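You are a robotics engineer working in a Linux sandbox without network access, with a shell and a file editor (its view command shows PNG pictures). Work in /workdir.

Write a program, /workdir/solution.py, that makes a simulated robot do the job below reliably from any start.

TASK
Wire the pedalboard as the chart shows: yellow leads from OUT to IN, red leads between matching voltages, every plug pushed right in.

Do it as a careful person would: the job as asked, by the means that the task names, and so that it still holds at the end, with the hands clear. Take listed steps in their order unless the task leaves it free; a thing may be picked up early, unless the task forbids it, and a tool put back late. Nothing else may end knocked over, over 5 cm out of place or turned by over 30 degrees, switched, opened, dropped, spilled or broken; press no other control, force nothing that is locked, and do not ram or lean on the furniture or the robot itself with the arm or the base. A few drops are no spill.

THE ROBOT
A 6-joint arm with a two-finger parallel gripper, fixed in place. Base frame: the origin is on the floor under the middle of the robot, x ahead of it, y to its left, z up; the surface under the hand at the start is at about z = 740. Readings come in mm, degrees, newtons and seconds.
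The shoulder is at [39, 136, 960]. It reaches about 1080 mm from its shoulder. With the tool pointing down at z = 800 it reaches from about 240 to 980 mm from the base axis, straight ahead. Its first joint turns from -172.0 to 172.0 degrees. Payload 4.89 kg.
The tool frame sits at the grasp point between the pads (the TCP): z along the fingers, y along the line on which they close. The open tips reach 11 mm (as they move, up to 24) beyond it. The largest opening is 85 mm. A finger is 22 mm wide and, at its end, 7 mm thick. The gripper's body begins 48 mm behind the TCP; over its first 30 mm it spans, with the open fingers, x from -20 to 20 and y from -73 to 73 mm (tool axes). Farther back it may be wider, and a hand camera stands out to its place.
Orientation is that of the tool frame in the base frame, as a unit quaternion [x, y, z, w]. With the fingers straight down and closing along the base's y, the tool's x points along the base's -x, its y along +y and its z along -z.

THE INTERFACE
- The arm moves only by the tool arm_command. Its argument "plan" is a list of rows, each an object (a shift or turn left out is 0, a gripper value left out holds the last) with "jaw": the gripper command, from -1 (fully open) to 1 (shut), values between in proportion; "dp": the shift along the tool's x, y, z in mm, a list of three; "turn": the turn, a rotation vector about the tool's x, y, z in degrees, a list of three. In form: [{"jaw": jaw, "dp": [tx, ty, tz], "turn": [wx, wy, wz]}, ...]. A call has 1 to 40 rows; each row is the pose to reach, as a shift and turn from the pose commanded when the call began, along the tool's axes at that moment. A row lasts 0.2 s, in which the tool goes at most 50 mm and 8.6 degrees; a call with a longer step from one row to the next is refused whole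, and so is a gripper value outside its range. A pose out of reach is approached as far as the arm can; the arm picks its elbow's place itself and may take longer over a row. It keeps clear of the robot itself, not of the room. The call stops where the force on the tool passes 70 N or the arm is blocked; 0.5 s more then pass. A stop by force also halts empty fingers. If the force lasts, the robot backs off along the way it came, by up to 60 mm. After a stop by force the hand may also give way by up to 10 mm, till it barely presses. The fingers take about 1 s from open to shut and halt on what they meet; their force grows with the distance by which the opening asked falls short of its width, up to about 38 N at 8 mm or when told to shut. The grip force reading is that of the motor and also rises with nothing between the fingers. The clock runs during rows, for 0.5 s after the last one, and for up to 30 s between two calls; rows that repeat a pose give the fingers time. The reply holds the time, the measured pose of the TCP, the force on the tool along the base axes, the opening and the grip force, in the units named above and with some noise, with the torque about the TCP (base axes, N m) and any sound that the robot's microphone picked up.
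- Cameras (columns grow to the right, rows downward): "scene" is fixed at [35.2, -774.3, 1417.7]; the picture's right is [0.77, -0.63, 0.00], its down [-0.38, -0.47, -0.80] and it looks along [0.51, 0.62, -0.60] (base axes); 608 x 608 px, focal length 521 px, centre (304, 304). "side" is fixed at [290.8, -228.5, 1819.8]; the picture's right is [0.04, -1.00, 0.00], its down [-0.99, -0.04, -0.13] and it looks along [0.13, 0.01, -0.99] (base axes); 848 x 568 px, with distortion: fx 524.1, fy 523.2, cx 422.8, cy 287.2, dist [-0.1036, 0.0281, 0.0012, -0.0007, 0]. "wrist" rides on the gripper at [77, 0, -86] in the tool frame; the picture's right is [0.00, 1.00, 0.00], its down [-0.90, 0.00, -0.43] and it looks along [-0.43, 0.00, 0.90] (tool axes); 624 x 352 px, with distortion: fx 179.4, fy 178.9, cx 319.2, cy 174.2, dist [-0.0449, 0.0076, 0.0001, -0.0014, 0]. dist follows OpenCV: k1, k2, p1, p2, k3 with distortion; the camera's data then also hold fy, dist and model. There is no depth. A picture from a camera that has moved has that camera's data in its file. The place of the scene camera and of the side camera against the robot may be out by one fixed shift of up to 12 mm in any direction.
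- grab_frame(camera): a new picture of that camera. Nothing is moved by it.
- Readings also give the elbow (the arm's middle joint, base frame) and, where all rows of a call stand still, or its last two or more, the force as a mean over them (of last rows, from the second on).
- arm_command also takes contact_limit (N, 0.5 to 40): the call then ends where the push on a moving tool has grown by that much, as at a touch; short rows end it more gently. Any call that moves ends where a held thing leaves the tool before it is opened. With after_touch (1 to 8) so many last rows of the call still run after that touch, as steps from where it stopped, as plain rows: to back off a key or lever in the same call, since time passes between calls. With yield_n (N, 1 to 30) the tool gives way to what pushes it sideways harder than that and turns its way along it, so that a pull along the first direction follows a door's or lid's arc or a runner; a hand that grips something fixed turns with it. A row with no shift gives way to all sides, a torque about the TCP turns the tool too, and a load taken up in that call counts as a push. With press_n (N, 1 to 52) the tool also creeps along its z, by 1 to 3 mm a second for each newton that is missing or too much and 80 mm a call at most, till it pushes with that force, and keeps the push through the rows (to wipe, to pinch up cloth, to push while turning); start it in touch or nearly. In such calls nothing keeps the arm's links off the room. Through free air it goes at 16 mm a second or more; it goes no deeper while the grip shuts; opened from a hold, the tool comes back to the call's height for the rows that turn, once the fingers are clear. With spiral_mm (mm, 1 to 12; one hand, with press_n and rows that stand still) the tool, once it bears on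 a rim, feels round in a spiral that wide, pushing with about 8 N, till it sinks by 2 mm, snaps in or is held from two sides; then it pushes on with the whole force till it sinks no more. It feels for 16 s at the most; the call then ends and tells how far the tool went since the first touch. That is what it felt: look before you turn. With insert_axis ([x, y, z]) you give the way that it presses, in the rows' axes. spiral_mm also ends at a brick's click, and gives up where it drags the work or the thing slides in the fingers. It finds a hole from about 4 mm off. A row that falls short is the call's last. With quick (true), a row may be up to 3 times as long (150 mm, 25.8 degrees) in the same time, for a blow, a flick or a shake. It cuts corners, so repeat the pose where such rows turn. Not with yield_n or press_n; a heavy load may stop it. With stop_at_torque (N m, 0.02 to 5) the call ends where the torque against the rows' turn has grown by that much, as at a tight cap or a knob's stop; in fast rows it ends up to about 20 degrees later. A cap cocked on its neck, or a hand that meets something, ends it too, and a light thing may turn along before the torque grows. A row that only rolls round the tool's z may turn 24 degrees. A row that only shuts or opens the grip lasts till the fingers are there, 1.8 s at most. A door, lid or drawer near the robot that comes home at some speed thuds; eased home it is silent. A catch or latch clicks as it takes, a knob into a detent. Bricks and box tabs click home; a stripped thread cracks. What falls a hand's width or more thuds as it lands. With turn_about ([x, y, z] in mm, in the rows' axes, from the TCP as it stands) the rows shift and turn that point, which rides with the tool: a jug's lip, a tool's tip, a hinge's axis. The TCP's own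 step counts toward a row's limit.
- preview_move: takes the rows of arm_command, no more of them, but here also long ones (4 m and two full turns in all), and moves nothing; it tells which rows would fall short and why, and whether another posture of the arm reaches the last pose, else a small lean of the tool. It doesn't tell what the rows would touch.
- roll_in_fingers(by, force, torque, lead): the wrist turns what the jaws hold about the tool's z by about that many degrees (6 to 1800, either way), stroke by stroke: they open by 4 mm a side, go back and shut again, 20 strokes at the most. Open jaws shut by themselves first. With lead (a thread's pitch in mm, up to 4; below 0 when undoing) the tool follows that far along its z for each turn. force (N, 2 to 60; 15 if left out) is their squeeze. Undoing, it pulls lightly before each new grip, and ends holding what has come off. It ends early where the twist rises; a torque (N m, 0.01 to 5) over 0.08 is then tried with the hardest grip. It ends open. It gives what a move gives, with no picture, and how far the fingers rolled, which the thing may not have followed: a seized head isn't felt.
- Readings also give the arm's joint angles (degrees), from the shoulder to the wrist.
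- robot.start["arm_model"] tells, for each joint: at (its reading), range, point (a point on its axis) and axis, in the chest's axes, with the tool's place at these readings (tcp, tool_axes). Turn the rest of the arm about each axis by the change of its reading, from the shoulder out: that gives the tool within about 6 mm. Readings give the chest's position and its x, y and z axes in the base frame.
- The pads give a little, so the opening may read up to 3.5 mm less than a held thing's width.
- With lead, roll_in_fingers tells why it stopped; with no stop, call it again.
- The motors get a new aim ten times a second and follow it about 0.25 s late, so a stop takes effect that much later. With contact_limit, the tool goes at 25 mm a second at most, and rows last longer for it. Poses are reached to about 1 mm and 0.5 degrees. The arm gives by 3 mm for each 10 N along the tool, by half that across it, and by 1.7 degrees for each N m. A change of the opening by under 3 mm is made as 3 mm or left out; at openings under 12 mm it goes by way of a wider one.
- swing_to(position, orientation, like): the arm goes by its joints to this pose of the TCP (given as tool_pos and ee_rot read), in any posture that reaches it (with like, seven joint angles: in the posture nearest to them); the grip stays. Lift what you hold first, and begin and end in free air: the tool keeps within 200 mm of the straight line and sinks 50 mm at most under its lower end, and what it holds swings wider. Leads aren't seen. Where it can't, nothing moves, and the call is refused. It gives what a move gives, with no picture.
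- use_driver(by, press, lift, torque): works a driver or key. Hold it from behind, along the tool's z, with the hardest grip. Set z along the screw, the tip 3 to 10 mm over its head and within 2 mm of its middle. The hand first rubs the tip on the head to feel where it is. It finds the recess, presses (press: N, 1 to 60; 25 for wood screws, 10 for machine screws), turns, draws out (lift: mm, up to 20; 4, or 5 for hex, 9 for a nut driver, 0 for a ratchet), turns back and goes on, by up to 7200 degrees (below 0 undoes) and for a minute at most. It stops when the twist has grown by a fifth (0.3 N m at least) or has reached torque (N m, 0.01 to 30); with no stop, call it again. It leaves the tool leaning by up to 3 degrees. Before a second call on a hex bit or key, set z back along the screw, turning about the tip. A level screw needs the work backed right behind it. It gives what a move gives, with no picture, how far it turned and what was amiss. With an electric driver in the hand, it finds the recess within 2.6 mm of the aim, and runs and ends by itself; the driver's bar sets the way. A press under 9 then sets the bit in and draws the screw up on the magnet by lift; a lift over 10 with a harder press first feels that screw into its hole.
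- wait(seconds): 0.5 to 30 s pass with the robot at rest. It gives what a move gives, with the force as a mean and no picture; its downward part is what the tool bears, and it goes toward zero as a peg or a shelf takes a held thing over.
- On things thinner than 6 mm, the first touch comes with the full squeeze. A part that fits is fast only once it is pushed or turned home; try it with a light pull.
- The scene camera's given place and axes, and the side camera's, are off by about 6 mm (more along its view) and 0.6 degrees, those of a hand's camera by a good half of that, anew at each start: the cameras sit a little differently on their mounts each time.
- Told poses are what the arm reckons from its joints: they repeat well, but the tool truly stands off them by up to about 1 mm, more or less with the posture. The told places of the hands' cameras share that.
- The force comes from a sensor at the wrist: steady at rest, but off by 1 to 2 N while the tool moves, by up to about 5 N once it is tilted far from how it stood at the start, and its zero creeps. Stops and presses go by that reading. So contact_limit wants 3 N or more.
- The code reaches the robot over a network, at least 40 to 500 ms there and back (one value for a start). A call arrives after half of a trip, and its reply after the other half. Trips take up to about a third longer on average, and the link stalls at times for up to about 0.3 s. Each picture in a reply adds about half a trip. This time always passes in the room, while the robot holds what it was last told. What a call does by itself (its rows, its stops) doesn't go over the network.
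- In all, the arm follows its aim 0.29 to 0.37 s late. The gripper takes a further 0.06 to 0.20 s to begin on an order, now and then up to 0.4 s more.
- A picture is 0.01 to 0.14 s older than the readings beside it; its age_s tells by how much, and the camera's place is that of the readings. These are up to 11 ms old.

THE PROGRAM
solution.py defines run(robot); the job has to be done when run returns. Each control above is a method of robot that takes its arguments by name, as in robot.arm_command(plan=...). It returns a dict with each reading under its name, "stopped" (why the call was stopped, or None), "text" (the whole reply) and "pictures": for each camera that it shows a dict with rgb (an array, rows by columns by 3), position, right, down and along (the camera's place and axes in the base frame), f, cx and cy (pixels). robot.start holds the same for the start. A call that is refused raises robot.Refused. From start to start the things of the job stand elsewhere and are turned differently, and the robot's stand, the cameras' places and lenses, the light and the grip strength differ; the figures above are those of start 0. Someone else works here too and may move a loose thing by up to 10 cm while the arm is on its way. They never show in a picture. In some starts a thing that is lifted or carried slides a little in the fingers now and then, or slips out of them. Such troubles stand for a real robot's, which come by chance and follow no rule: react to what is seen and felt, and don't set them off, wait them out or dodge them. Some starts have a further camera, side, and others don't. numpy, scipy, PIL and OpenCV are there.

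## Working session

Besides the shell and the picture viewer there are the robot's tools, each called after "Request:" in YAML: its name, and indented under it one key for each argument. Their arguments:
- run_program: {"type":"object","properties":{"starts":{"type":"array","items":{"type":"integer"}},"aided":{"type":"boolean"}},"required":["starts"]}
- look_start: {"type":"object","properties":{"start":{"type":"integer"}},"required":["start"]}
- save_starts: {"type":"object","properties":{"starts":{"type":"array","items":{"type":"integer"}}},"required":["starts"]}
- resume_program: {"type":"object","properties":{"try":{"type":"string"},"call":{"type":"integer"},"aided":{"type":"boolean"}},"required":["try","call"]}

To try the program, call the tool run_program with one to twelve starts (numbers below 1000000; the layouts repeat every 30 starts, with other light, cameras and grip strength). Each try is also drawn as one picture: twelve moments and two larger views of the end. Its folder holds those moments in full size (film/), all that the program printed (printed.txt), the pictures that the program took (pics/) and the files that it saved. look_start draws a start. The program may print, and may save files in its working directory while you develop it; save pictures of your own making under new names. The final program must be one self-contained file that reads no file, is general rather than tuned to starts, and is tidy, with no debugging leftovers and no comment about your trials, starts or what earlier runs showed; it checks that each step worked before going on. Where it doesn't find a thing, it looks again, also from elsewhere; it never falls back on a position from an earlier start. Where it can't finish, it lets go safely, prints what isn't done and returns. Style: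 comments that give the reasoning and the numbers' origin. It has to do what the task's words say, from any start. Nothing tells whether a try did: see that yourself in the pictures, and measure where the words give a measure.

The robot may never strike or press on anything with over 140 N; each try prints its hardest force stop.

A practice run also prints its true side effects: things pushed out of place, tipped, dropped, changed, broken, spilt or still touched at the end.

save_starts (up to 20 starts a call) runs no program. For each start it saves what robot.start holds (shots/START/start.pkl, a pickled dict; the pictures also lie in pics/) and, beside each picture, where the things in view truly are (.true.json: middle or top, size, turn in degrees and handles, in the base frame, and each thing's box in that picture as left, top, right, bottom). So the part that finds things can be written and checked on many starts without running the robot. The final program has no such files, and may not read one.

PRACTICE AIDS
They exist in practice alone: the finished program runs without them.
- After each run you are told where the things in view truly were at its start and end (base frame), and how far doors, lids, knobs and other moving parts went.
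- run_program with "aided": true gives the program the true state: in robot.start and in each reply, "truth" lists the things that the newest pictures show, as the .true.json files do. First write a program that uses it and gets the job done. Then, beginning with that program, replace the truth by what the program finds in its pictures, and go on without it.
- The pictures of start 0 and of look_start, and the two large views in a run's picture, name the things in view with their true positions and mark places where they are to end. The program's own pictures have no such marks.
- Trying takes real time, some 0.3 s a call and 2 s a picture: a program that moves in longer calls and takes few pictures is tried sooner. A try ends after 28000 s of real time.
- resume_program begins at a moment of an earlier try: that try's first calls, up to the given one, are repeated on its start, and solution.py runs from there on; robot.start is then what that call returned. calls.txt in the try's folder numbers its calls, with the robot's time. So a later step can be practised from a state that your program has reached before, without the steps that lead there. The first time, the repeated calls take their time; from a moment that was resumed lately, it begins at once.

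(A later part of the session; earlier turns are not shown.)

```bash
cd /workdir && cat src/00_head.py && cat src/35_plan.py
```

```text
"""Wire the pedalboard: three yellow patch leads and four red power leads.

Lengths are in mm and angles in degrees. Board coordinates have their origin in the middle of the
pedals' row of sockets, u to the right along that row, v to the back and the third axis up.
"""
import itertools
from collections import namedtuple
from contextlib import suppress
from dataclasses import dataclass, replace

import cv2
import numpy as np
from scipy.optimize import least_squares
from scipy.spatial.transform import Rotation

UP = np.array([0.0, 0.0, 1.0])

# ---------------------------------------------------------------------------------------------
# The things. Sizes are measured in calibrated pictures of the hand camera.
# ---------------------------------------------------------------------------------------------
TABLE_Z = 740.0
BOARD_HEIGHT = 65.5             # table to the tops of the pedals and of the battery pack
PLATE_HEIGHT = 14.0             # the black plate under them
PEDALS = {'ECHO': -158.4, 'TREMOLO': -52.8, 'DRIVE': 52.8, 'FUZZ': 158.4}     # u of each middle
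OUTLETS = {'18V': -90.0, '15V': -30.0, '12V': 30.0, '9V': 90.0}
OUTLET_V = 77.0
SOCKETS = {f'{pedal} {name}': (u + du, 0.0) for pedal, u in PEDALS.items()
           for name, du in (('OUT', -30.0), ('DC', 0.0), ('IN', 30.0))}
SOCKETS.update({name: (u, OUTLET_V) for name, u in OUTLETS.items()})

# What the chart shows, in the order of work. The patch leads come first, as the limp power leads
# could cover their jacks. The outlets are filled from the left, as the hand leans over those to
# the right. Of each power lead, the socket from which its free end lies handiest comes first.
PATCHES = [('ECHO IN', 'TREMOLO OUT'), ('TREMOLO IN', 'DRIVE OUT'), ('DRIVE IN', 'FUZZ OUT')]
FEEDS = [('18V', 'DRIVE DC'), ('15V', 'TREMOLO DC'), ('ECHO DC', '12V'), ('9V', 'FUZZ DC')]

CHART_HALF_WIDTH, CHART_LENGTH, CHART_LEAN = 210.0, 297.0, 30.0      # an A3 card, leaning back

RGB = {'blue': (40, 85, 180), 'orange': (225, 120, 35), 'green': (60, 145, 55),
       'red': (190, 35, 35), 'grey': (175, 178, 182), 'black': (45, 45, 48),
       'wood': (190, 165, 120), 'white': (200, 198, 192)}
PEDAL_COLOURS = ('blue', 'orange', 'green', 'red')


@dataclass(frozen=True)
class Kind:
    """A kind of lead. Each plug is a metal pin, a coloured barrel and a black boot, in a line."""
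    colour: str
    radius: float
    barrel: float
    pin: float
    boot: float
    cord: float
    hang: float     # how far below the TCP the other plug ends when one is held up


YELLOW = Kind('yellow', 7.0, 30.0, 30.0, 10.0, 185.0, 125.0)
RED = Kind('red', 6.0, 26.0, 10.0, 10.0, 290.0, 275.0)


def unit(v):
    v = np.asarray(v, float)
    return v / np.maximum(np.linalg.norm(v, axis=-1, keepdims=True), 1e-9)


def heading(azimuth):
    """The level direction at this angle from the base's x."""
    a = np.radians(azimuth)
    return np.stack([np.cos(a), np.sin(a), np.zeros_like(a)], -1)


def azimuth_of(v):
    return np.degrees(np.arctan2(v[..., 1], v[..., 0]))


def wrap(angle):
    return (angle + 180.0) % 360.0 - 180.0


def axes(z, x):
    """The right-handed frame with this z, and its x as near as can be to the one given."""
    z = unit(z)
    x = unit(x - np.sum(x * z, -1, keepdims=True) * z)
    return np.stack([x, np.cross(z, x), z], -1)


def grid(*ranges):
    return np.array(list(itertools.product(*ranges)), float)


class Frame:
    """An upright frame (the board's or the chart's); facing is the azimuth of its v."""

    def __init__(self, origin, facing):
        self.origin, self.facing = np.array(origin, float), float(facing)
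        self.u, self.v = heading(facing - 90.0), heading(facing)
        self.rot = np.stack([self.u, self.v, UP], 1)

    def to_base(self, points):
        return np.asarray(points, float) @ self.rot.T + self.origin

    def to_local(self, points):
        return (np.asarray(points, float) - self.origin) @ self.rot

    def socket(self, name):
        return self.to_base([*SOCKETS[name], 0.0])


# ---------------------------------------------------------------------------------------------
# Planning: routes, viewpoints, grasps, and where to lay things.
# ---------------------------------------------------------------------------------------------
GRASP_ANGLES = (36.0, 42.0, 48.0)       # steeper suits the table, flatter suits the sockets
FETCH_ANGLES = (55.0, 72.0, 90.0)       # from either end, for a plug that is only to be moved
HOVER = 4.0                             # a pin's height over its socket before it goes in
SLIDING = 26.0                          # the opening at which one finger alone bears on a plug
APPROACH = 45.0                         # the last, straight part of the way to a plug

Grasp = namedtuple('Grasp', 'score pose approach direct')
Lean = namedtuple('Lean', 'score azimuth')
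Load = namedtuple('Load', 'plug anchor hang', defaults=(None, 0.0))


def work_opening(kind):
    """6 mm to spare on each side of a barrel."""
    return 2 * kind.radius + 12.0


def route_slack(room, positions, rots, opening, load, skip):
    """How much room there is at each pose of a route: a row for each part of the arm and its load.

    The table counts as higher by the leads on it, and cords count less than hard things.
    """
    free = room.clearance(positions, rots, opening, skip=skip)
    slack = [free.pads + 2, free.rest - 2, np.maximum(free.table - 12, np.minimum(free.table, 2)),
             np.maximum(free.cords, 0.3 * free.cords) + 6, free.wrist + 6]
    if load:
        tip, tail = positions + rots @ load.plug.tip, positions + rots @ load.plug.tail
        slack += [room.distance(tip, skip=skip), tip[:, 2] - room.table, room.cord_distance(tip, skip) + 6]
        if load.anchor is not None:
            slack.append(load.plug.kind.cord - 10 - np.linalg.norm(tail - load.anchor, axis=1))
        if load.hang:
            below = positions[:, None] - np.linspace(0.5, 1.0, 4)[:, None] * load.hang * UP
            gaps = np.minimum(room.distance(below), room.cord_distance(below))
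            slack.append(np.maximum(np.minimum(gaps, below[..., 2] - room.table).min(1) - 8, 0))
    return np.array(slack)


def route_cost(room, corners, opening, load=None, skip=()):
    """Infinite if the route through these poses is tighter on the way than at its ends."""
    positions, rots = interpolate([corners[0], *corners], 15.0, 4.0)
    slack = route_slack(room, positions, rots, opening, load, skip)
    at_ends = slack[:, [0, -1]].min(1, keepdims=True)
    if (slack[:, 3:] < np.clip(np.minimum(at_ends, max(at_ends.min(), -4.0)), -30.0, 2.0) - 2.0).any():
        return np.inf
    slack = slack.min(0)
    # The arm cuts corners at speed, so 20 mm of room is worth a detour. Loops of cord catch on
    # fingers that go across, far less on those that go up or down.
    across = np.linalg.norm(np.diff((positions + TIP * rots[..., 2])[:, :2], axis=0), axis=1)
    return (len(slack) + 2 * len(corners) + 0.03 * np.sum(np.maximum(20 - slack, 0) ** 2)
            + 0.04 * (across + 1) @ room.tangle(positions, rots)[1:])


def cheapest(room, routes, opening, load=None, skip=()):
    """The best of some routes, without its first pose; None if none of them is free."""
    costs = [route_cost(room, corners, opening, load, skip) for corners in routes]
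    return routes[np.argmin(costs)][1:] if np.isfinite(min(costs)) else None


def turning_along(points, first, last, rest=None, share=0.0):
    """Poses along a chain of points, the hand's angles going from first to last. If rest is given
    (azimuths at both ends, pitch), they pass through that, which takes this share of the way."""
    lengths = np.cumsum([0.0, *np.linalg.norm(np.diff(points, axis=0), axis=1) + 1e-3])
    knots, angles = [0.0, 1.0], [first, last]
    if rest:
        knots, angles = [0.0, share, 1 - share, 1.0], [first, (rest[0], rest[2], 0), (rest[1], rest[2], 0), last]
    stops = np.union1d(lengths / lengths[-1], knots)
    positions = np.stack([np.interp(stops, lengths / lengths[-1], column) for column in np.transpose(points)], 1)
    return list(zip(positions, hand_rotation(*(np.interp(stops, knots, column) for column in np.transpose(angles)))))


def plan_route(room, start, goal, opening, load=None, skip=(), via=()):
    """The corners of the cheapest of some up-across-down routes, or None if none of them is free.

    Near the robot the arm reaches best with the fingers straight down, and far from it with the
    hand leaning toward it, so some routes pass through these postures.
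    """
    first, last = hand_angles(*start), hand_angles(*goal)
    heights = [(z, z) for z in room.board.origin[2] + np.array([-99, 50, 110, 170, 230, 300])]
    heights += [(start[0][2] + a, goal[0][2] + b) for a, b in ((40, 40), (100, 0), (0, 100), (40, 150))]
    heights = {(max(low, start[0][2]), max(high, goal[0][2])) for low, high in heights}
    turns = [(None, 0.0), *itertools.product([(first[0], last[0], 0.0), (180.0, 180.0, -35.0)], (0.01, 0.35))]
    routes = []
    for (low, high), turn in itertools.product(sorted(heights), turns):
        corners = turning_along([(*start[0][:2], low), *via, (*goal[0][:2], high)], first, last, *turn)
        routes.append([start, *corners[int(low == start[0][2]):len(corners) - int(high == goal[0][2])], goal])
    return (cheapest(room, routes, opening, load, skip)
            or cheapest(room, detours(start, goal, via), opening, load, skip))


def detours(start, goal, via):
    """Routes for far out, where the stretched arm can't turn the hand: it turns nearer the robot."""
    routes = []
    for nearer, higher, lift in grid((120, 240), (80, 160, 240), (5, 50, 110)):
        ends = [position + higher * UP - nearer * unit((position - SHOULDER) * (1, 1, 0))
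                for position in (start[0], *via, goal[0])]
        if via:
            ends[0][2] = ends[1][2] = via[0][2]
        routes.append([start, shifted(start, lift * UP), *turning_along(ends, hand_angles(*start), hand_angles(*goal)),
                       shifted(goal, lift * UP), goal])
    return routes


def plan_carry(room, start, goal, load, sweep):
    """The route for a power lead's second plug: up over the first, round, and down from behind.

    A slack cord beside a leaning hand catches on the fingers' knuckles. So the hand stays upright,
    with the cord hanging below it, until the cord's other end is at its back.

    An earlier lead may stand in a loop that reaches 45 mm past a pedal's jack, and the fingers would
    press it under the plug. With sweep they come down in front of it, and push it back.
    """
    first, last = hand_angles(*start), hand_angles(*goal)
    u, v, _ = room.board.to_local([load.anchor, goal[0]]).T
    for front, height, pitch in grid((60, 45, 30, 0) if sweep else (0,), (255, 220, 185), (10, 0, -12)):
        apex = room.board.to_base([u[0], v[0], height])
        behind = room.board.to_base([u.mean(), v.max() + 20, 175.0])
        low = shifted(goal, front * (0.1 * UP - room.board.v))
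        corners = [start, (apex, hand_rotation(first[0], pitch)), (apex, hand_rotation(last[0], pitch)),
                   (behind, hand_rotation(last[0], min(pitch, last[1] / 2))), shifted(low, 100 * UP),
                   *[low] * bool(front), goal]
        if np.isfinite(route_cost(room, corners, 12.0, load)):
            return corners[1:]
    return None


def plan_view(room, target, distance, opening, now, wish):
    """The free pose with a clear sight of the target that scores most, by wish(sights) less the
    hand's turn to get there; None if there is none."""
    angles = grid(np.arange(0, 360, 15), np.arange(-45, 46, 15))
    poses = viewpoint(target, distance, *angles.T)
    sights = unit(target - poses[0] - poses[1] @ CAMERA)
    slack = route_slack(room, *poses, opening, None, ()).min(0)
    line = target - sights[:, None] * np.linspace(18, distance, 16)[:, None]
    turns = np.abs(hand_angles(*poses) - hand_angles(*now)).sum(1)
    score = (wish(sights) - turns / 600 - 0.03 * np.maximum(25 - slack, 0) - 0.04 * room.tangle(*poses)
             - 0.15 * np.maximum(8 - room.distance(line).min(1), 0) - 0.02 * np.maximum(Posture(*poses).span - 740, 0))
    best = np.argmax(np.where(slack > 8, score, -np.inf))
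    return (poses[0][best], poses[1][best]) if slack[best] > 8 else None


def plan_lean(room, held, name, wish, spread):
    """A score, and the azimuth near wish to which the hand can lean while it plugs in here;
    None if there is no room for it."""
    leans = wish + np.arange(-spread, spread + 1, 7.5)
    faces = room.board.socket(name) + np.array([0.0, 20.0, 45.0])[:, None, None] * UP
    positions, rots = upright_pose(held, faces, leans)
    free = room.clearance(positions, np.broadcast_to(rots, (3, *rots.shape)), 2 * held.kind.radius + 8, skip=(name,))
    slack = np.min([free.pads + 4, free.rest, np.maximum(free.cords, 0.3 * free.cords) + 8, free.wrist + 3], (0, 1))
    stretch = np.maximum(heading(leans)[:, 0], 0)       # leaning away from the robot
    score = np.where(slack > 3, np.minimum(slack, 10) - 0.03 * np.abs(leans - wish) - 6 * stretch, -np.inf)
    return Lean(score.max(), leans[np.argmax(score)]) if slack.max() > 3 else None


def plan_grasp(room, plug, name, loose, views, wish=None, skip=()):
    """The best direct grasp (one to put the plug into this socket with), else the best of any kind;
    None if there is none. At an outlet a steep grasp would bring the camera down on the pack;
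    at the pedals it can be as steep as lets the fingers pass over the knobs.

    Where a loose plug lies close, the hand may go off the middle, to get a finger in between.
    """
    reversed_plug = Plug(plug.kind, plug.middle, -plug.axis)
    crowded = any(np.linalg.norm(other.middle - plug.middle) < 70 for other in loose)
    depths = (10.0, plug.kind.radius - 0.7, plug.kind.radius - 2.0)
    steep = () if name in OUTLETS else (55.0,) if plug.kind is YELLOW else (54.0, 58.0)
    for direct, ends, angles in ((True, [plug], GRASP_ANGLES + steep), (False, [plug, reversed_plug], FETCH_ANGLES)):
        for offsets in [(0.0,), (-4.5, -2.5, 2.5, 4.5)][:1 + crowded]:
            grasps = [Grasp(*best_side(room, *choice, loose, offsets, views, wish, skip), direct)
                      for choice in itertools.product(ends, angles, depths)]
            best = max(grasps, key=lambda grasp: grasp.score)
            if np.isfinite(best.score):
                return best
    return None


def best_side(room, plug, angle, depth, loose, offsets, views, wish, skip):
    """Score, pose and approach of the best way round a plug to take it, with the hand off its
    middle by one of the offsets, and near the azimuth wish."""
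    kind = plug.kind
    up, aside = axes(plug.axis, UP + 1e-3 * room.board.v).T[:2]
    turns = [0.0] if plug.middle[2] < room.table + 20 else np.radians(np.arange(0.0, 360.0, 15.0))
    turns, off = grid(turns, offsets).T
    sides = np.cos(turns)[:, None] * up + np.sin(turns)[:, None] * aside
    positions, rots = grasp_pose(plug, sides, angle, depth)
    positions = positions + off[:, None] * rots[..., 1]
    approaches = APPROACH * unit(sides + UP)
    way = positions + np.array([0.0, 0.3, 0.65, 1.0])[:, None, None] * approaches
    free = room.clearance(way, np.broadcast_to(rots, (4, *rots.shape)), work_opening(kind), loose, skip)
    free = Clearance(*np.min(free, 1))
    score = (1.5 * np.minimum(free.pads, 4) + 0.8 * np.minimum(free.rest, 12) + 0.3 * np.minimum(free.cords, 0)
             + 0.2 * np.minimum(free.wrist - 15, 0) + 1.2 * min(depth, kind.radius) + 0.3 * depth - 0.15 * angle)
    if wish is not None:
        score -= 0.06 * np.abs(wrap(azimuth_of(rots[..., 0]) - wish))
    # Cords that lie where the pads come down would be pinched along.
    landing = grid((-PAD, -PAD / 2), (-1, 1), (TIP - 6, TIP)) * (1, work_opening(kind) / 2, 1)
    landing = positions[:, None] + landing @ np.swapaxes(rots, 1, 2)
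    score -= 8 * (clutter(views, landing) * (landing[..., 2] < room.table + 12)).max(1) + 1.5 * np.abs(off)
    # If it must, the wrist may brush a patch lead's arch, which springs back from a third of its height.
    fits = (free.pads > -1.0) & (free.rest > 2) & (free.table > 0) & (free.wrist > -28) & (rots[:, 2, 2] < -0.25)
    score = np.where(fits, score, -np.inf)
    index = np.argmax(score)
    return score[index], (positions[index], rots[index]), approaches[index]


def plan_sliding(room, plug, loose):
    """For a plug that lies too close to something for a finger: poses that slide it out under one
    fingertip, lengthwise and on an arc; None if there is no room for that."""
    aside, plans = unit(np.cross(UP, plug.axis)), []
    for side, way, facing in grid((1, -1), (1, -1), (0, 180)):
        centre = plug.middle + 80 * side * aside
        turns = Rotation.from_rotvec(side * way * np.linspace(0, 40, 5)[:, None] * UP, degrees=True).as_matrix()
        # The plug lags a little behind the finger. The idle finger is on the inside of the arc.
        start = (plug.middle - 4 * way * plug.axis + (SLIDING / 2 + 3.5) * side * aside
                 + (plug.kind.radius + 2 + tip_reach(SLIDING)) * UP)
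        poses = centre + turns @ (start - centre), turns @ hand_rotation(azimuth_of(plug.axis) + facing, 0.0)
        free = Clearance(*np.min(room.clearance(*poses, SLIDING), 1))
        ends = np.array([plug.tip, plug.middle, plug.tail]) - centre
        gap = room.distance(centre + ends @ turns[-1].T, loose).min() - plug.kind.radius
        if min(gap, free.pads, free.rest - 8, free.wrist) > 0 and np.ptp(Posture(*poses).roll) < 90:
            # Pulled by its head, it leaves its neighbour's cord behind too.
            plans.append((min(gap, 25) + 8 * way - abs(Posture(*poses).roll[0]) / 100, len(plans), list(zip(*poses))))
    return max(plans)[2] if plans else None


def ease_of_taking(room, plug, name, loose, spread):
    """How well a plug that is to be laid like this can be taken, should its cord turn it by spread."""
    grasps = [plan_grasp(room, Plug(plug.kind, plug.middle - 10 * plug.axis, heading(azimuth_of(plug.axis) + turn)),
                         name, loose, []) for turn in (-spread, 0, spread)]
    return np.mean([grasp.score if grasp and grasp.direct else -10.0 for grasp in grasps])


def plan_put_down(room, held, name, now, loose, views):
    """Poses that lay a whole lead on a bare part of the table, its cord trailing; None if there is none."""
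    kind, places = held.kind, []
    trail = kind.cord / 2 + 30
    area = box_points((-trail, -60, -kind.radius), (60, 60, -kind.radius), 6)
    for u, v, turn in grid((-440, -380, -320, -260, 260, 320, 380, 440), np.arange(-180, 181, 45), range(0, 360, 30)):
        plug = Plug(kind, room.board.to_base([u, v, kind.radius - BOARD_HEIGHT]), heading(room.board.facing + turn))
        spot = plug.middle + area @ axes(UP, plug.axis).T
        if room.distance(spot[::7]).min() > 5:
            places.append((150 * bare(views, spot).mean() - np.linalg.norm(plug.middle - now) / 40, plug))
    ways = []
    for score, plug in sorted(places, key=lambda place: -place[0]):
        down = lying_pose(held, plug.middle + 1.5 * UP, azimuth_of(plug.axis))
        way = [shifted(down, kind.hang * UP - 0.6 * trail * plug.axis), shifted(down, 25 * UP - 15 * plug.axis), down]
        if route_slack(room, *interpolate([way[0], *way], 15.0), work_opening(kind), None, ()).min() > 0:
            ways.append((score + 2 * ease_of_taking(room, plug, name, loose, 35), way))
        if len(ways) == 30:
            break
    return max(ways, key=lambda way: way[0])[1] if ways else None


def laying_places(room, first, second, loose, bearings):
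    """Where a power lead's free end can lie while the other is in the first socket, each with a
    score for how well it can be taken to the second; the best first.

    Its cord turns it till it points away from the socket, and lets it lie 240 mm from there,
    give or take 40 mm. So it is kept away from the loose plugs and the cords behind them.
    """
    socket, places = room.board.socket(first), []
    for away in heading(bearings):
        plug = Plug(RED, np.append((socket + 240 * away)[:2], room.table + RED.radius), away)
        spot = plug.middle + box_points((-40, -20, 0), (70, 20, 0), 4) @ axes(UP, away).T
        cord = socket + np.linspace(15, 150, 20)[:, None] * away + 35 * UP
        # Nearer the robot than the pedals, the table may end.
        if (room.board.to_local(spot)[:, 1].min() > -110 and room.distance(spot).min() > 5
                and min(room.distance(cord, skip=(first,)).min(), room.cord_distance(cord, (first,)).min()) > 6):
            crowding = sum(ramp(segment_distance(spot, other.tip, other.tail - 110 * other.axis), 45, 5).mean()
                           for other in loose)
            places.append((ease_of_taking(room, plug, second, [], 10) - 14 * crowding, plug))
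    return sorted(places, key=lambda place: -place[0])


def plan_laying(room, first, second, loose, held):
    """For a power lead on its way to the first socket: how its free end will lie, the hand's
    lean at the socket, and the way there; None if there is none.

    The free end is dragged behind the plug that is held. The cord has to leave the hand at its
    back, so the hand must be able to lean the other way.
    """
    plans = []
    for score, laid in laying_places(room, first, second, loose, np.arange(0.0, 360.0, 7.5)):
        lean = plan_lean(room, held, first, azimuth_of(-laid.axis), 60)
        over = room.board.socket(first) + (RED.pin + HOVER) * UP
        way = lean and plan_drag(room, held, laid, upright_pose(held, over, lean.azimuth))
        if way:
            plans.append((score + 0.5 * lean.score, laid, lean.azimuth, way))
    return max(plans, key=lambda plan: plan[0])[1:] if plans else None


def plan_turning(room, first, second, loose, held, start):
    """For a free end that is held the wrong way: the poses that lay it down again, nearby if
    that can be, so that it can be taken the right way; None if there are none."""
    anchor = room.plug_in(first, RED).tail
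    bearing = azimuth_of(start[0] - anchor)
    for spread in (30.0, 180.0):
        for score, laid in laying_places(room, first, second, loose, bearing + np.arange(-spread, spread, 7.5)):
            down = lying_pose(held, laid.middle + 1.5 * UP, azimuth_of(laid.axis))
            free = room.clearance(*down, work_opening(RED), loose)
            if score > -5 and min(free.pads, free.rest, free.wrist + 20) > 2:
                corners = plan_route(room, start, shifted(down, 25 * UP), 12.0, Load(held, anchor), (first,))
                if corners:
                    return [*corners, shifted(down, 10 * UP), down]
    return None


def plan_drag(room, held, laid, hover):
    """Poses that lower a hanging plug to the table beyond laid, tip it over and drag it there."""
    touch = laid.tip + 25 * laid.axis
    tipped, end = touch + (RED.hang - 40) * UP - 15 * laid.axis, hover[0] + 12 * UP
    points = [touch + (RED.hang + 20) * UP, tipped, 0.3 * tipped + 0.7 * end, end]
    last, ways = hand_angles(*hover), []
    for share, pitch in itertools.product((0.0, 0.5, 1.0), (last[1], 0.0)):
        first = (last[0] + share * (180.0 - last[0]), pitch, 0.0)
        way = [*turning_along(points[:3], first, last), (points[3], hover[1]), hover]
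        slack = route_slack(room, *interpolate([way[0], *way], 15.0, 4.0), 12.0, Load(held), ()).min(0)
        if slack.min() > 1:
            ways.append((share + np.mean(np.maximum(20 - slack, 0)), len(ways), way))
    return min(ways)[2] if ways else None
```

```bash
cd /workdir && sed -n 1,440p src/50_job.py
```

```text
# ---------------------------------------------------------------------------------------------
# Looking for things.
# ---------------------------------------------------------------------------------------------
# From 15 N on a cord drags the board. The force reading drifts by up to 5 N as the hand tilts.
TUG = 7.0               # N; the cord of a held plug has caught
SNAG = 12.0             # N; the hand has run into a cord


class Lookout:
    """Moves the arm about and finds the board and the plugs."""

    def __init__(self, robot):
        self.arm = Arm(robot)
        self.room = None
        self.held = None        # the plug between the fingers, in the tool frame
        self.started = set()    # sockets in which a plug was left standing, not yet right in
        self.loose = []         # the free plugs that were last seen on the table
        self.free_ends = {}     # socket of a lead that is half plugged in: where its other plug was left
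        self.scans = []         # views of the table, the newest last
        self.put = None         # the plug that was last put down, and a bonus for taking it again

    def check(self, whole):
        """After a move: it has to have run to its end, and the plug has to be held still."""
        if self.held and self.arm.width < 2 * self.held.kind.radius - 4:
            self.held = None
            raise Setback('the plug slipped out of the fingers')
        if not whole:
            raise Setback(f'a move ended early ({self.arm.reading["stopped"]})')

    def move(self, *poses, **options):
        self.check(self.arm.move(*poses, **options))

    def travel(self, goal, anchor=None, hang=0.0, skip=(), via=(), settle=1):
        self.arm.resync()
        start, load = self.arm.pose, self.held and Load(self.held, anchor, hang)
        corners = plan_route(self.room, start, goal, max(self.arm.opening, 12.0), load, skip, via)
        if not corners:
            raise Setback('no free route')
        # Each corner is given twice, for the arm to catch up; a hanging plug wants a gentle pace.
        way = [start, *[corner for corner in corners[:-1] for _ in range(2)], *[goal] * (1 + settle)]
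        positions, rots = interpolate(way, 30.0 if self.held else 45.0)
        # Among loops of cord the hand feels its way.
        among = self.room.tangle(positions, rots) > 0
        among |= np.append(self.room.tangle(*start) > 0, among[:-1])
        for rows in np.split(np.arange(len(among)), np.flatnonzero(np.diff(among)) + 1):
            if not among[rows[0]]:
                self.check(self.arm.follow(positions[rows], rots[rows]))
            elif not self.arm.follow(positions[rows], rots[rows], contact_limit=SNAG):
                self.retrace(way)
                if not self.held:
                    self.work_free()
                raise Setback('the hand has run into a cord')

    def retrace(self, way):
        """From where the tool has stopped on a way, back to its beginning."""
        positions, rots = interpolate([way[0], *way], 20.0)
        here = np.argmin(np.linalg.norm(positions - self.arm.pose[0], axis=1)
                         + 50 * np.linalg.norm(rots - self.arm.pose[1], axis=(1, 2)))
        self.move(*list(zip(positions, rots))[here::-1], settle=1)

    def work_free(self):
        """Takes the empty hand up out of the loops of cord. One that lies over the camera holds it
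        down; then the hand slips out sideways first, best with the fingers leading."""
        arm, room, held_down = self.arm, self.room, False
        start = arm.pose
        if room.tangle(*start) <= 0:
            return
        for reach, turn in ((0, 0), (100, 180), (70, 90), (70, 270), (100, 135), (100, 225), (70, 0)):
            low = shifted(start, -0.15 * reach * UP)
            out = shifted(low, reach * (heading(hand_angles(*start)[0] + turn) + 0.3 * UP))
            way = [start, low, out, shifted(out, max(room.board.origin[2] + 190 - out[0][2], 0.0) * UP)]
            if np.isfinite(route_cost(room, way, arm.opening)):
                log('FREE', reach, turn)  # DEV
                if arm.move(*way[1:], step=20.0, contact_limit=TUG):
                    return
                self.retrace(way)
                held_down = True
        if held_down:
            raise Caught

    def back_off(self, *shifts):
        """Moves the empty hand away from what it has let go of, without tearing at any cord."""
        start = self.arm.pose
        way = [shifted(start, shift) for shift in shifts]
        if not self.arm.move(*way, step=20.0, contact_limit=TUG):
            self.work_free()

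    def look_at(self, target, distance, wish, earlier=()):
        """The view that scores most by wish(sights), at least 25 degrees off the earlier views."""
        def score(sights):
            same = [sights @ unit(target - view.position) > np.cos(np.radians(25)) for view in earlier]
            return wish(sights) - 5.0 * np.sum(same, 0)

        pose = plan_view(self.room, target, distance, self.arm.opening, self.arm.pose, score)
        if pose is None:
            raise Setback('no viewpoint')
        self.travel(pose)
        return self.arm.look()

    def look_down_at(self, target, distance, earlier=()):
        return self.look_at(target, distance, lambda sights: -3 * sights[:, 2], earlier)

    def look_across(self, plug, earlier):
        """A close view from the side that adds most to an earlier view of the plug."""
        before = unit(plug.middle - earlier.position)
        return self.look_at(plug.middle, 150.0, lambda sights: 1.5 * np.abs(np.cross(sights, plug.axis) @ before),
                            [earlier])

    def locate_board(self):
        """Finds the board and the chart, and calibrates the hand camera on the board's sockets."""
        arm = self.arm
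        views = [arm.view(picture, camera) for camera, picture in arm.robot.start['pictures'].items()]
        lookouts = [(np.array([480.0, y, 1100.0]), hand_rotation(180.0, -20.0)) for y in (-100, 150, -350)]
        for lookout in lookouts:
            board, quality = find_board(views)
            if quality > 0.55:
                self.room = Room(board, find_chart(views, board)[0])
                close = []
                # From the front, the right, steeply and the left: u, v, distance, azimuth, pitch.
                for u, v, distance, azimuth, pitch in ((0, 20, 230, 180, 10), (70, 10, 190, 115, 25),
                                                       (0, 10, 175, 180, -25), (-70, 10, 190, 245, 25)):
                    pose = viewpoint(board.to_base([u, v, 0]), distance, board.facing + azimuth, pitch)
                    with suppress(Setback):
                        self.travel(pose)
                        close.append(arm.look())
                board, correction, sightings, misfit = calibrate(close, board)
                log('CAL', board.origin.round(1), round(board.facing, 1), correction.round(1), sightings, round(misfit, 2))  # DEV
                if sightings >= 20 and misfit < 0.4:
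                    self.room.board, arm.correction = board, correction
                    arm.gains = white_balance(close, board)
                    return
            arm.shift(max(1100.0 - arm.pose[0][2], 0.0) * UP)
            arm.move(lookout, settle=1)
            views = [arm.look(), arm.look('scene')]
        raise Setback('the pedalboard was not found')

    def relocate_board(self):
        """Follows a board that has been pushed, by the jacks at its two ends, which stay open."""
        room, ends = self.room, ('ECHO OUT', 'FUZZ IN')
        views = [self.look_down_at(room.board.socket(name), 260.0) for name in ends]
        x, y, z = room.board.origin
        span = np.arange(-120.0, 121.0, 12.0)
        rough = find_pattern(views, board_pattern(), z, x + span, y + span, room.board.facing + span[::2] / 5)[0]
        names = [name for name in SOCKETS if name not in room.seated and name not in self.started]
        sightings = [(name, pixel, view) for view in views
                     for name, pixel in spot_sockets(view, rough, names, 8).items()]
        if not sightings or np.ptp([SOCKETS[name][0] for name, _, _ in sightings]) < 150:
            return

        def misfit(values):
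            board = Frame([*values[:2], z], values[2])
            return np.concatenate([view.project(board.socket(name)) - pixel for name, pixel, view in sightings])

        x, y, facing = least_squares(misfit, [*rough.origin[:2], rough.facing], loss='soft_l1', f_scale=0.5).x
        board = Frame([x, y, z], facing)
        log('BOARD AT', (board.origin - room.board.origin).round(1), round(facing - room.board.facing, 2), len(sightings), (rough.origin - board.origin).round(1))  # DEV
        if max(np.linalg.norm(board.socket(name) - room.board.socket(name)) for name in ends) > 1.5:
            room.board = board

    def scan_table(self, kind, u, v):
        """Looks down at this part of the table: {each plug that lies there: its views}."""
        board, height = self.room.board, kind.radius - BOARD_HEIGHT
        view = self.look_down_at(board.to_base([u, v, height]), 240.0)
        self.scans = [*self.scans[-7:], view]
        points = board.to_base(box_points((u - 190, v - 190, height), (u + 190, v + 190, height), 2.5))
        points = points[self.room.distance(points) > 3]
        plugs = [plug for plug in find_plugs([view], kind, points, True) if self.in_plain_sight(view, plug)]
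        log('SCAN', kind.colour, round(u), round(v), [show(self.room, p) for p in plugs])  # DEV
        return {plug: [view] for plug in plugs}

    def in_plain_sight(self, view, plug):
        """False for what is seen on the board or the chart, and only seems to lie on the table."""
        line = plug.middle + np.linspace(0.03, 0.9, 40)[:, None] * (view.position - plug.middle)
        return self.room.distance(line).min() > 0

    def scan_board(self, kind, u, v):
        """The same for a part of the board, where a plug may lie or lean any way, so it takes two views."""
        room, views = self.room, []
        for _ in range(2):
            views.append(self.look_down_at(room.board.to_base([u, v, 10]), 235.0, views))
        points = room.board.to_base(box_points((u - 120, v - 120, -58), (u + 120, v + 120, 60), 3.5))
        points = points[blob_response(views, kind, points) > 0.2]
        plugs = [plug for plug in find_plugs(views, kind, points[room.distance(points) > 3], False, 4)
                 if room.distance(plug.middle[None])[0] > 2
                 and all(np.linalg.norm((plug.middle - room.board.socket(name))[:2]) > 11 for name in room.seated)]
        log('BOARD', kind.colour, round(u), round(v), [show(room, p) for p in plugs])  # DEV
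        return {plug: views for plug in plugs}

    def scan(self, kind, u, v):
        return (self.scan_board if abs(u) < 215 and abs(v) < 110 else self.scan_table)(kind, u, v)

    def find_lead(self, kind, name, count):
        """Of count leads that are not plugged in anywhere, the plug that is easiest to take to
        this socket, and its views."""
        side = 1 if kind is YELLOW else -1
        places = [(side * 340, -40), (side * 340, 130), (side * 520, 30), (side * 130, 0), (-side * 130, 0), (0, 0),
                  (side * 110, -170), (-side * 110, -170), (side * 150, 200), (-side * 150, 200),
                  (-side * 340, -40), (-side * 340, 130)]
        known = [plug.middle for plug in self.loose if plug.kind is kind]
        if known:
            places.insert(0, tuple(self.room.board.to_local(np.mean(known, 0))[:2]))
        found = {}
        for index, place in enumerate(places):
            with suppress(Setback):
                found.update({plug: views for plug, views in self.scan(kind, *place).items() if plug.quality > 0.65
                              and all(apart(plug, other) for other in [*found, *self.free_ends.values()])})
            if len(found) >= 2 * count or (found and index):
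                self.loose, choices = list(found), {}
                for plug, views in found.items():
                    grasp = plan_grasp(self.room, plug, name, self.others(plug), views)
                    # The rearmost red ones go first, which clears the table where free ends are laid.
                    rear = 0.03 * self.room.board.to_local(plug.middle)[1] * (kind is RED)
                    if grasp:
                        choices[plug] = grasp.score + 25 * min(plug.quality, 1.0) + rear + 50 * grasp.direct
                    elif index and plan_sliding(self.room, plug, self.others(plug)):
                        choices[plug] = min(self.room.distance(plug.middle[None])[0], 40.0) - 200
                if choices and self.put:
                    last, bonus = self.put
                    nearest = min(found, key=lambda plug: np.linalg.norm(plug.middle - last.middle))
                    if nearest in choices and np.linalg.norm(nearest.middle - last.middle) < 25:
                        choices[nearest] += bonus
                if choices:
                    plug = max(choices, key=choices.get)
                    return plug, found[plug]
        raise Setback(f'no free {kind.colour} lead was found')

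    def find_free_end(self, first, second):
        """The other plug of the lead that is in the first socket, and its views."""
        room, kind = self.room, self.room.seated[first]
        guess = self.free_ends.get(first) or room.plug_in(second, kind).moved(20 * UP)
        anchor = room.plug_in(first, kind).tail
        u, v = SOCKETS[first]
        around = [(u, 0), (u - 90, 30), (u + 90, 30), (np.copysign(300, u), 0), (u, 190), (u, -170)]
        for place in [room.board.to_local(guess.middle)[:2], *around]:
            found = {}
            with suppress(Setback):
                found = self.scan(kind, *place)

            def doubt(plug):
                # Leads that haven't been used lie where they lay.
                old = any(not apart(plug, other) and plug.axis @ other.axis > 0.9 for other in self.loose)
                return (min(np.linalg.norm(plug.middle - guess.middle), 100) + 20 * (1 - plug.axis @ guess.axis)
                        + 150 * old + 70 * any(paired(plug, other) for other in found)
                        + 150 * max(0.8 - plug.quality, 0))

            near = [plug for plug in found if np.linalg.norm(plug.tail - anchor) < kind.cord and doubt(plug) < 150]
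            if near:
                plug = self.free_ends[first] = min(near, key=doubt)
                self.loose = [other for other in found if other is not plug] or self.loose
                return plug, found[plug]
        raise Setback(f'the free end of the lead in {first} was not found')

    def others(self, plug):
        return [other for other in self.loose if apart(plug, other)]

    def refit(self, views, plug, reach):
        """The plug as all these views show it; taken to lie flat where it nearly does."""
        found = find_plugs(views, plug.kind, plug.middle + box_points([-reach] * 3, [reach] * 3, 2.0), False, 1)
        fitted = max([fit_free(views, plug), *found], key=lambda p: p.quality)
        if fitted.quality < 0.55 or np.linalg.norm(fitted.middle - plug.middle) > 2 * reach:
            log('LOST', show(self.room, plug), show(self.room, fitted))  # DEV
            raise Setback('the plug is not where it was')
        flat = self.room.table + plug.kind.radius
        log('FIT', len(views), show(self.room, fitted))  # DEV
        if fitted.middle[2] < flat + 1.5 and abs(fitted.axis[2]) < 0.06:
            level = Plug(plug.kind, np.append(fitted.middle[:2], flat), unit(fitted.axis * (1, 1, 0)))
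            fitted = fit_lying(views, level)
        return fitted


# ---------------------------------------------------------------------------------------------
# Handling plugs.
# ---------------------------------------------------------------------------------------------
PECKS = ((0, 0), (-2.5, 0), (2.5, 0), (-5, 0), (0, 2.2), (0, -2.2), (5, 0))     # a hole takes a pin 1.5 mm off
STIFFNESS = 2.9         # N for each mm that the arm is asked past a contact
GRIP_PUSH = 18.0        # N; from about 21 N on a barrel slides through the pads
MOST_PUSH = 55.0        # N; a push fit takes 45 N at most
LEANS = (0.0, 6.0, -6.0, 12.0, -12.0)       # of a patch plug that stands loose in its jack
PROUD = 3.0             # plugs that have snapped home look up to 2.2 mm higher than flush


class Handler(Lookout):
    """Takes plugs, puts them down and plugs them in."""

    def ease_to(self, pose):
        """The last few mm to a pose close to something hard. At speed a touch would be a blow."""
        if not self.arm.move(pose, step=5.0, settle=1, contact_limit=8.0):
            if np.linalg.norm(self.arm.measured[0] - pose[0]) > 3.0:
                raise Setback('something is in the way')

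    def pick(self, plug, views, name, wish=None, skip=()):
        """Takes a plug that these views show, after measuring it from close by.

        Returns where it was, and whether it is held in a way that it can be put into this socket.
        """
        arm, room = self.arm, self.room
        arm.opening, lying = work_opening(plug.kind), plug.middle[2] < room.table + 20
        grasp = plan_grasp(room, plug, name, self.others(plug), views, wish, skip)
        if grasp and lying and len(views) < 2:
            views = [*views, self.look_across(plug, views[0])]
            plug = self.refit(views, plug, 8.0)
            grasp = plan_grasp(room, plug, name, self.others(plug), views, wish, skip)
        if grasp:
            self.travel(shifted(grasp.pose, grasp.approach), skip=skip)
            views = [*views, arm.look()]
            plug = self.refit(views, plug, 5.0)
            grasp = plan_grasp(room, plug, name, self.others(plug), views, azimuth_of(grasp.pose[1][:, 0]), skip)
        if not grasp:
            if lying:
                self.slide_out(plug)
            raise Setback('there was no room to take the plug')
        self.shut_on(plug, grasp, skip)
        self.loose = self.others(plug)
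        return plug, grasp.direct

    def slide_out(self, plug):
        """Makes room for the fingers beside a plug, by sliding it lengthwise under one fingertip.

        A finger that is pushed down between two barrels jams, and a plug that is rolled aside
        is rolled back by its cord.
        """
        arm, room = self.arm, self.room
        way = plan_sliding(room, plug, self.others(plug))
        if way is None:
            return
        arm.opening = SLIDING
        self.travel(shifted(way[0], 50 * UP))
        near = find_plugs([arm.look()], plug.kind, plug.middle + box_points((-12, -12, 0), (12, 12, 0), 2.0), True, 2)
        miss = min([other.middle - plug.middle for other in near], key=np.linalg.norm, default=np.full(3, 99.0))
        log('SLIDE', show(room, plug), [show(room, p) for p in near], ((way[-1][0] - way[0][0]) @ room.board.rot).round(1))  # DEV
        if np.linalg.norm(miss) > 8:
            raise Setback('the plug is not where it was')
        way = [shifted(pose, miss) for pose in way]
        arm.resync()
        self.move(shifted(way[0], 10 * UP), way[0], step=10.0, settle=1)
        self.move(*[way[0]] * 5, *way, step=4.0, settle=1, press_n=4.0)
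        arm.look()  # DEV
        self.move(shifted(way[-1], 40 * UP), step=10.0)

    def shut_on(self, plug, grasp, skip):
        arm, kind = self.arm, plug.kind
        log('GRASP', round(grasp.score, 1), hand_angles(*grasp.pose).round(), np.degrees(np.arccos(plug.axis @ grasp.pose[1][:, 2])).round(), grasp.direct, true_miss(self, plug))  # DEV
        if np.linalg.norm(grasp.pose[0] + grasp.approach - arm.pose[0]) > 10:
            self.travel(shifted(grasp.pose, grasp.approach), skip=skip)
        arm.resync()
        self.move(shifted(grasp.pose, grasp.approach / 3), step=20.0)
        self.ease_to(grasp.pose)
        held, arm.tare = plug.to_tool(arm.measured), arm.force
        arm.grip(0.0)
        if abs(arm.width - 2 * kind.radius) > 1.5:
            raise Setback(f'the fingers shut to {arm.width:.0f} mm')
        # The pads have centred the plug and turned it into their plane.
        self.held = Plug(kind, held.middle * (1, 0, 1), unit(held.axis * (1, 0, 1)))

    def let_go(self):
        """Opens the fingers a little, and rises clear of what they held."""
        self.held = None
        self.arm.grip(work_opening(YELLOW))
        self.back_off(20 * UP, 30 * UP - 25 * self.arm.pose[1][:, 2])

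    def carry_lead(self, goal, settle):
        """Lifts a whole lead by the plug that is held until it hangs free, then takes it to the goal."""
        room, hang = self.room, self.held.kind.hang
        here = self.arm.pose[0]
        beneath = room.board.origin[2] if room.board_distance(np.append(here[:2], 790.0)) < 20 else room.table
        via = [np.append(here[:2], max(here[2], beneath + hang + 45))]
        sides = np.sign(room.board.to_local([here, goal[0]])[:, 0])
        if self.held.kind is RED and sides[0] != sides[1]:
            # To the far side it goes in front of the sockets, where nothing stands high.
            via += [room.board.to_base([230 * side, -60, hang + 50]) for side in sides]
        self.travel(goal, hang=hang, via=via, settle=settle)

    def put_down(self, name, bonus):
        """Lays the lead that is held where it is easy to take to this socket. The bonus counts for
        taking it by the same plug again."""
        way = plan_put_down(self.room, self.held, name, self.arm.pose[0], self.loose, self.scans)
        if way is None:
            raise Setback('no room to put the lead down')
        self.carry_lead(way[0], 3)
        self.move(way[1], step=15.0)
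        self.ease_to(way[2])
        self.loose.append(self.held.to_base(self.arm.measured))
        self.put = self.loose[-1], bonus
        log('PUT', show(self.room, self.loose[-1]))  # DEV
        self.let_go()

    def check_hold(self):
        """Follows a plug that has slid along in the fingers, unless a cord hides it. Returns the view."""
        view, plug = self.arm.look(), self.held.to_base(self.arm.measured)
        offset = axial_offset(view, plug)
        log('HOLD', offset, in_hand(self))  # DEV
        if offset is not None:
            self.held = self.held.moved(offset * self.held.axis)
        else:
            frame = axes(plug.axis, view.position - plug.tail)
            boot = plug.tail + grid((0.65 * plug.kind.radius,), (-1.2, 0, 1.2), range(2, 8)) @ frame.T
            if clutter([view], boot).max() < 0.5:
                raise Setback('the plug sits askew in the fingers')
        return view

    def lean_at(self, name, wish, spread=75):
        lean = plan_lean(self.room, self.held, name, wish, spread)
        if lean is None:
            raise Setback(f'no room for the hand at {name}')
        return lean.azimuth

    def over(self, name, lean, height):
        """The pose with the held plug's pin this high over a socket."""
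        return upright_pose(self.held, self.room.board.socket(name) + (self.held.kind.pin + height) * UP, lean)

    def pin_offset(self, name):
        """From a socket's mouth to the tip of the held plug, by the arm's readings."""
        return self.held.to_base(self.arm.measured).tip - self.room.board.socket(name)

    def standing_in(self, view, name, kind, tilts=(0.0,)):
        """The plug that stands in this socket, right in or not, if the view shows one. One that is
        only started may lean to the side a little: tilts are the angles to try."""
        home, mouth = self.room.plug_in(name, kind), self.room.board.socket(name)
        across = unit(np.cross(UP, view.position - mouth))
        for tilt in np.radians(tilts):
            axis = np.sin(tilt) * across - np.cos(tilt) * UP
            plug = Plug(kind, mouth - kind.barrel / 2 * axis, axis)
            offset = axial_offset(view, plug, kind.pin + 4)
            if offset is not None:
                plug = plug.moved(offset * axis)
                fitted = fit_plug([view], plug, across[None], across[None])
                log('STANDING', name, round(np.degrees(tilt)), offset, ((fitted.tip - plug.tip) @ across).round(1), round(fitted.quality, 2), true_miss(self, plug))  # DEV
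                if offset > -0.88 * kind.pin and np.linalg.norm(fitted.tip - plug.tip) < 3:
                    return home.moved(-offset * UP)
        return None

    def find_hole(self, name, lean):
        """Starts the pin in its socket. On the rim it doesn't sink under a second, harder push.

        Then it tries next to that, first along the hand's lean, where the pads don't centre a plug.
        It is lifted for each try, as dragging it would turn it in the fingers.
        """
        arm = self.arm
        arm.resync()
        for along, aside in PECKS:
```

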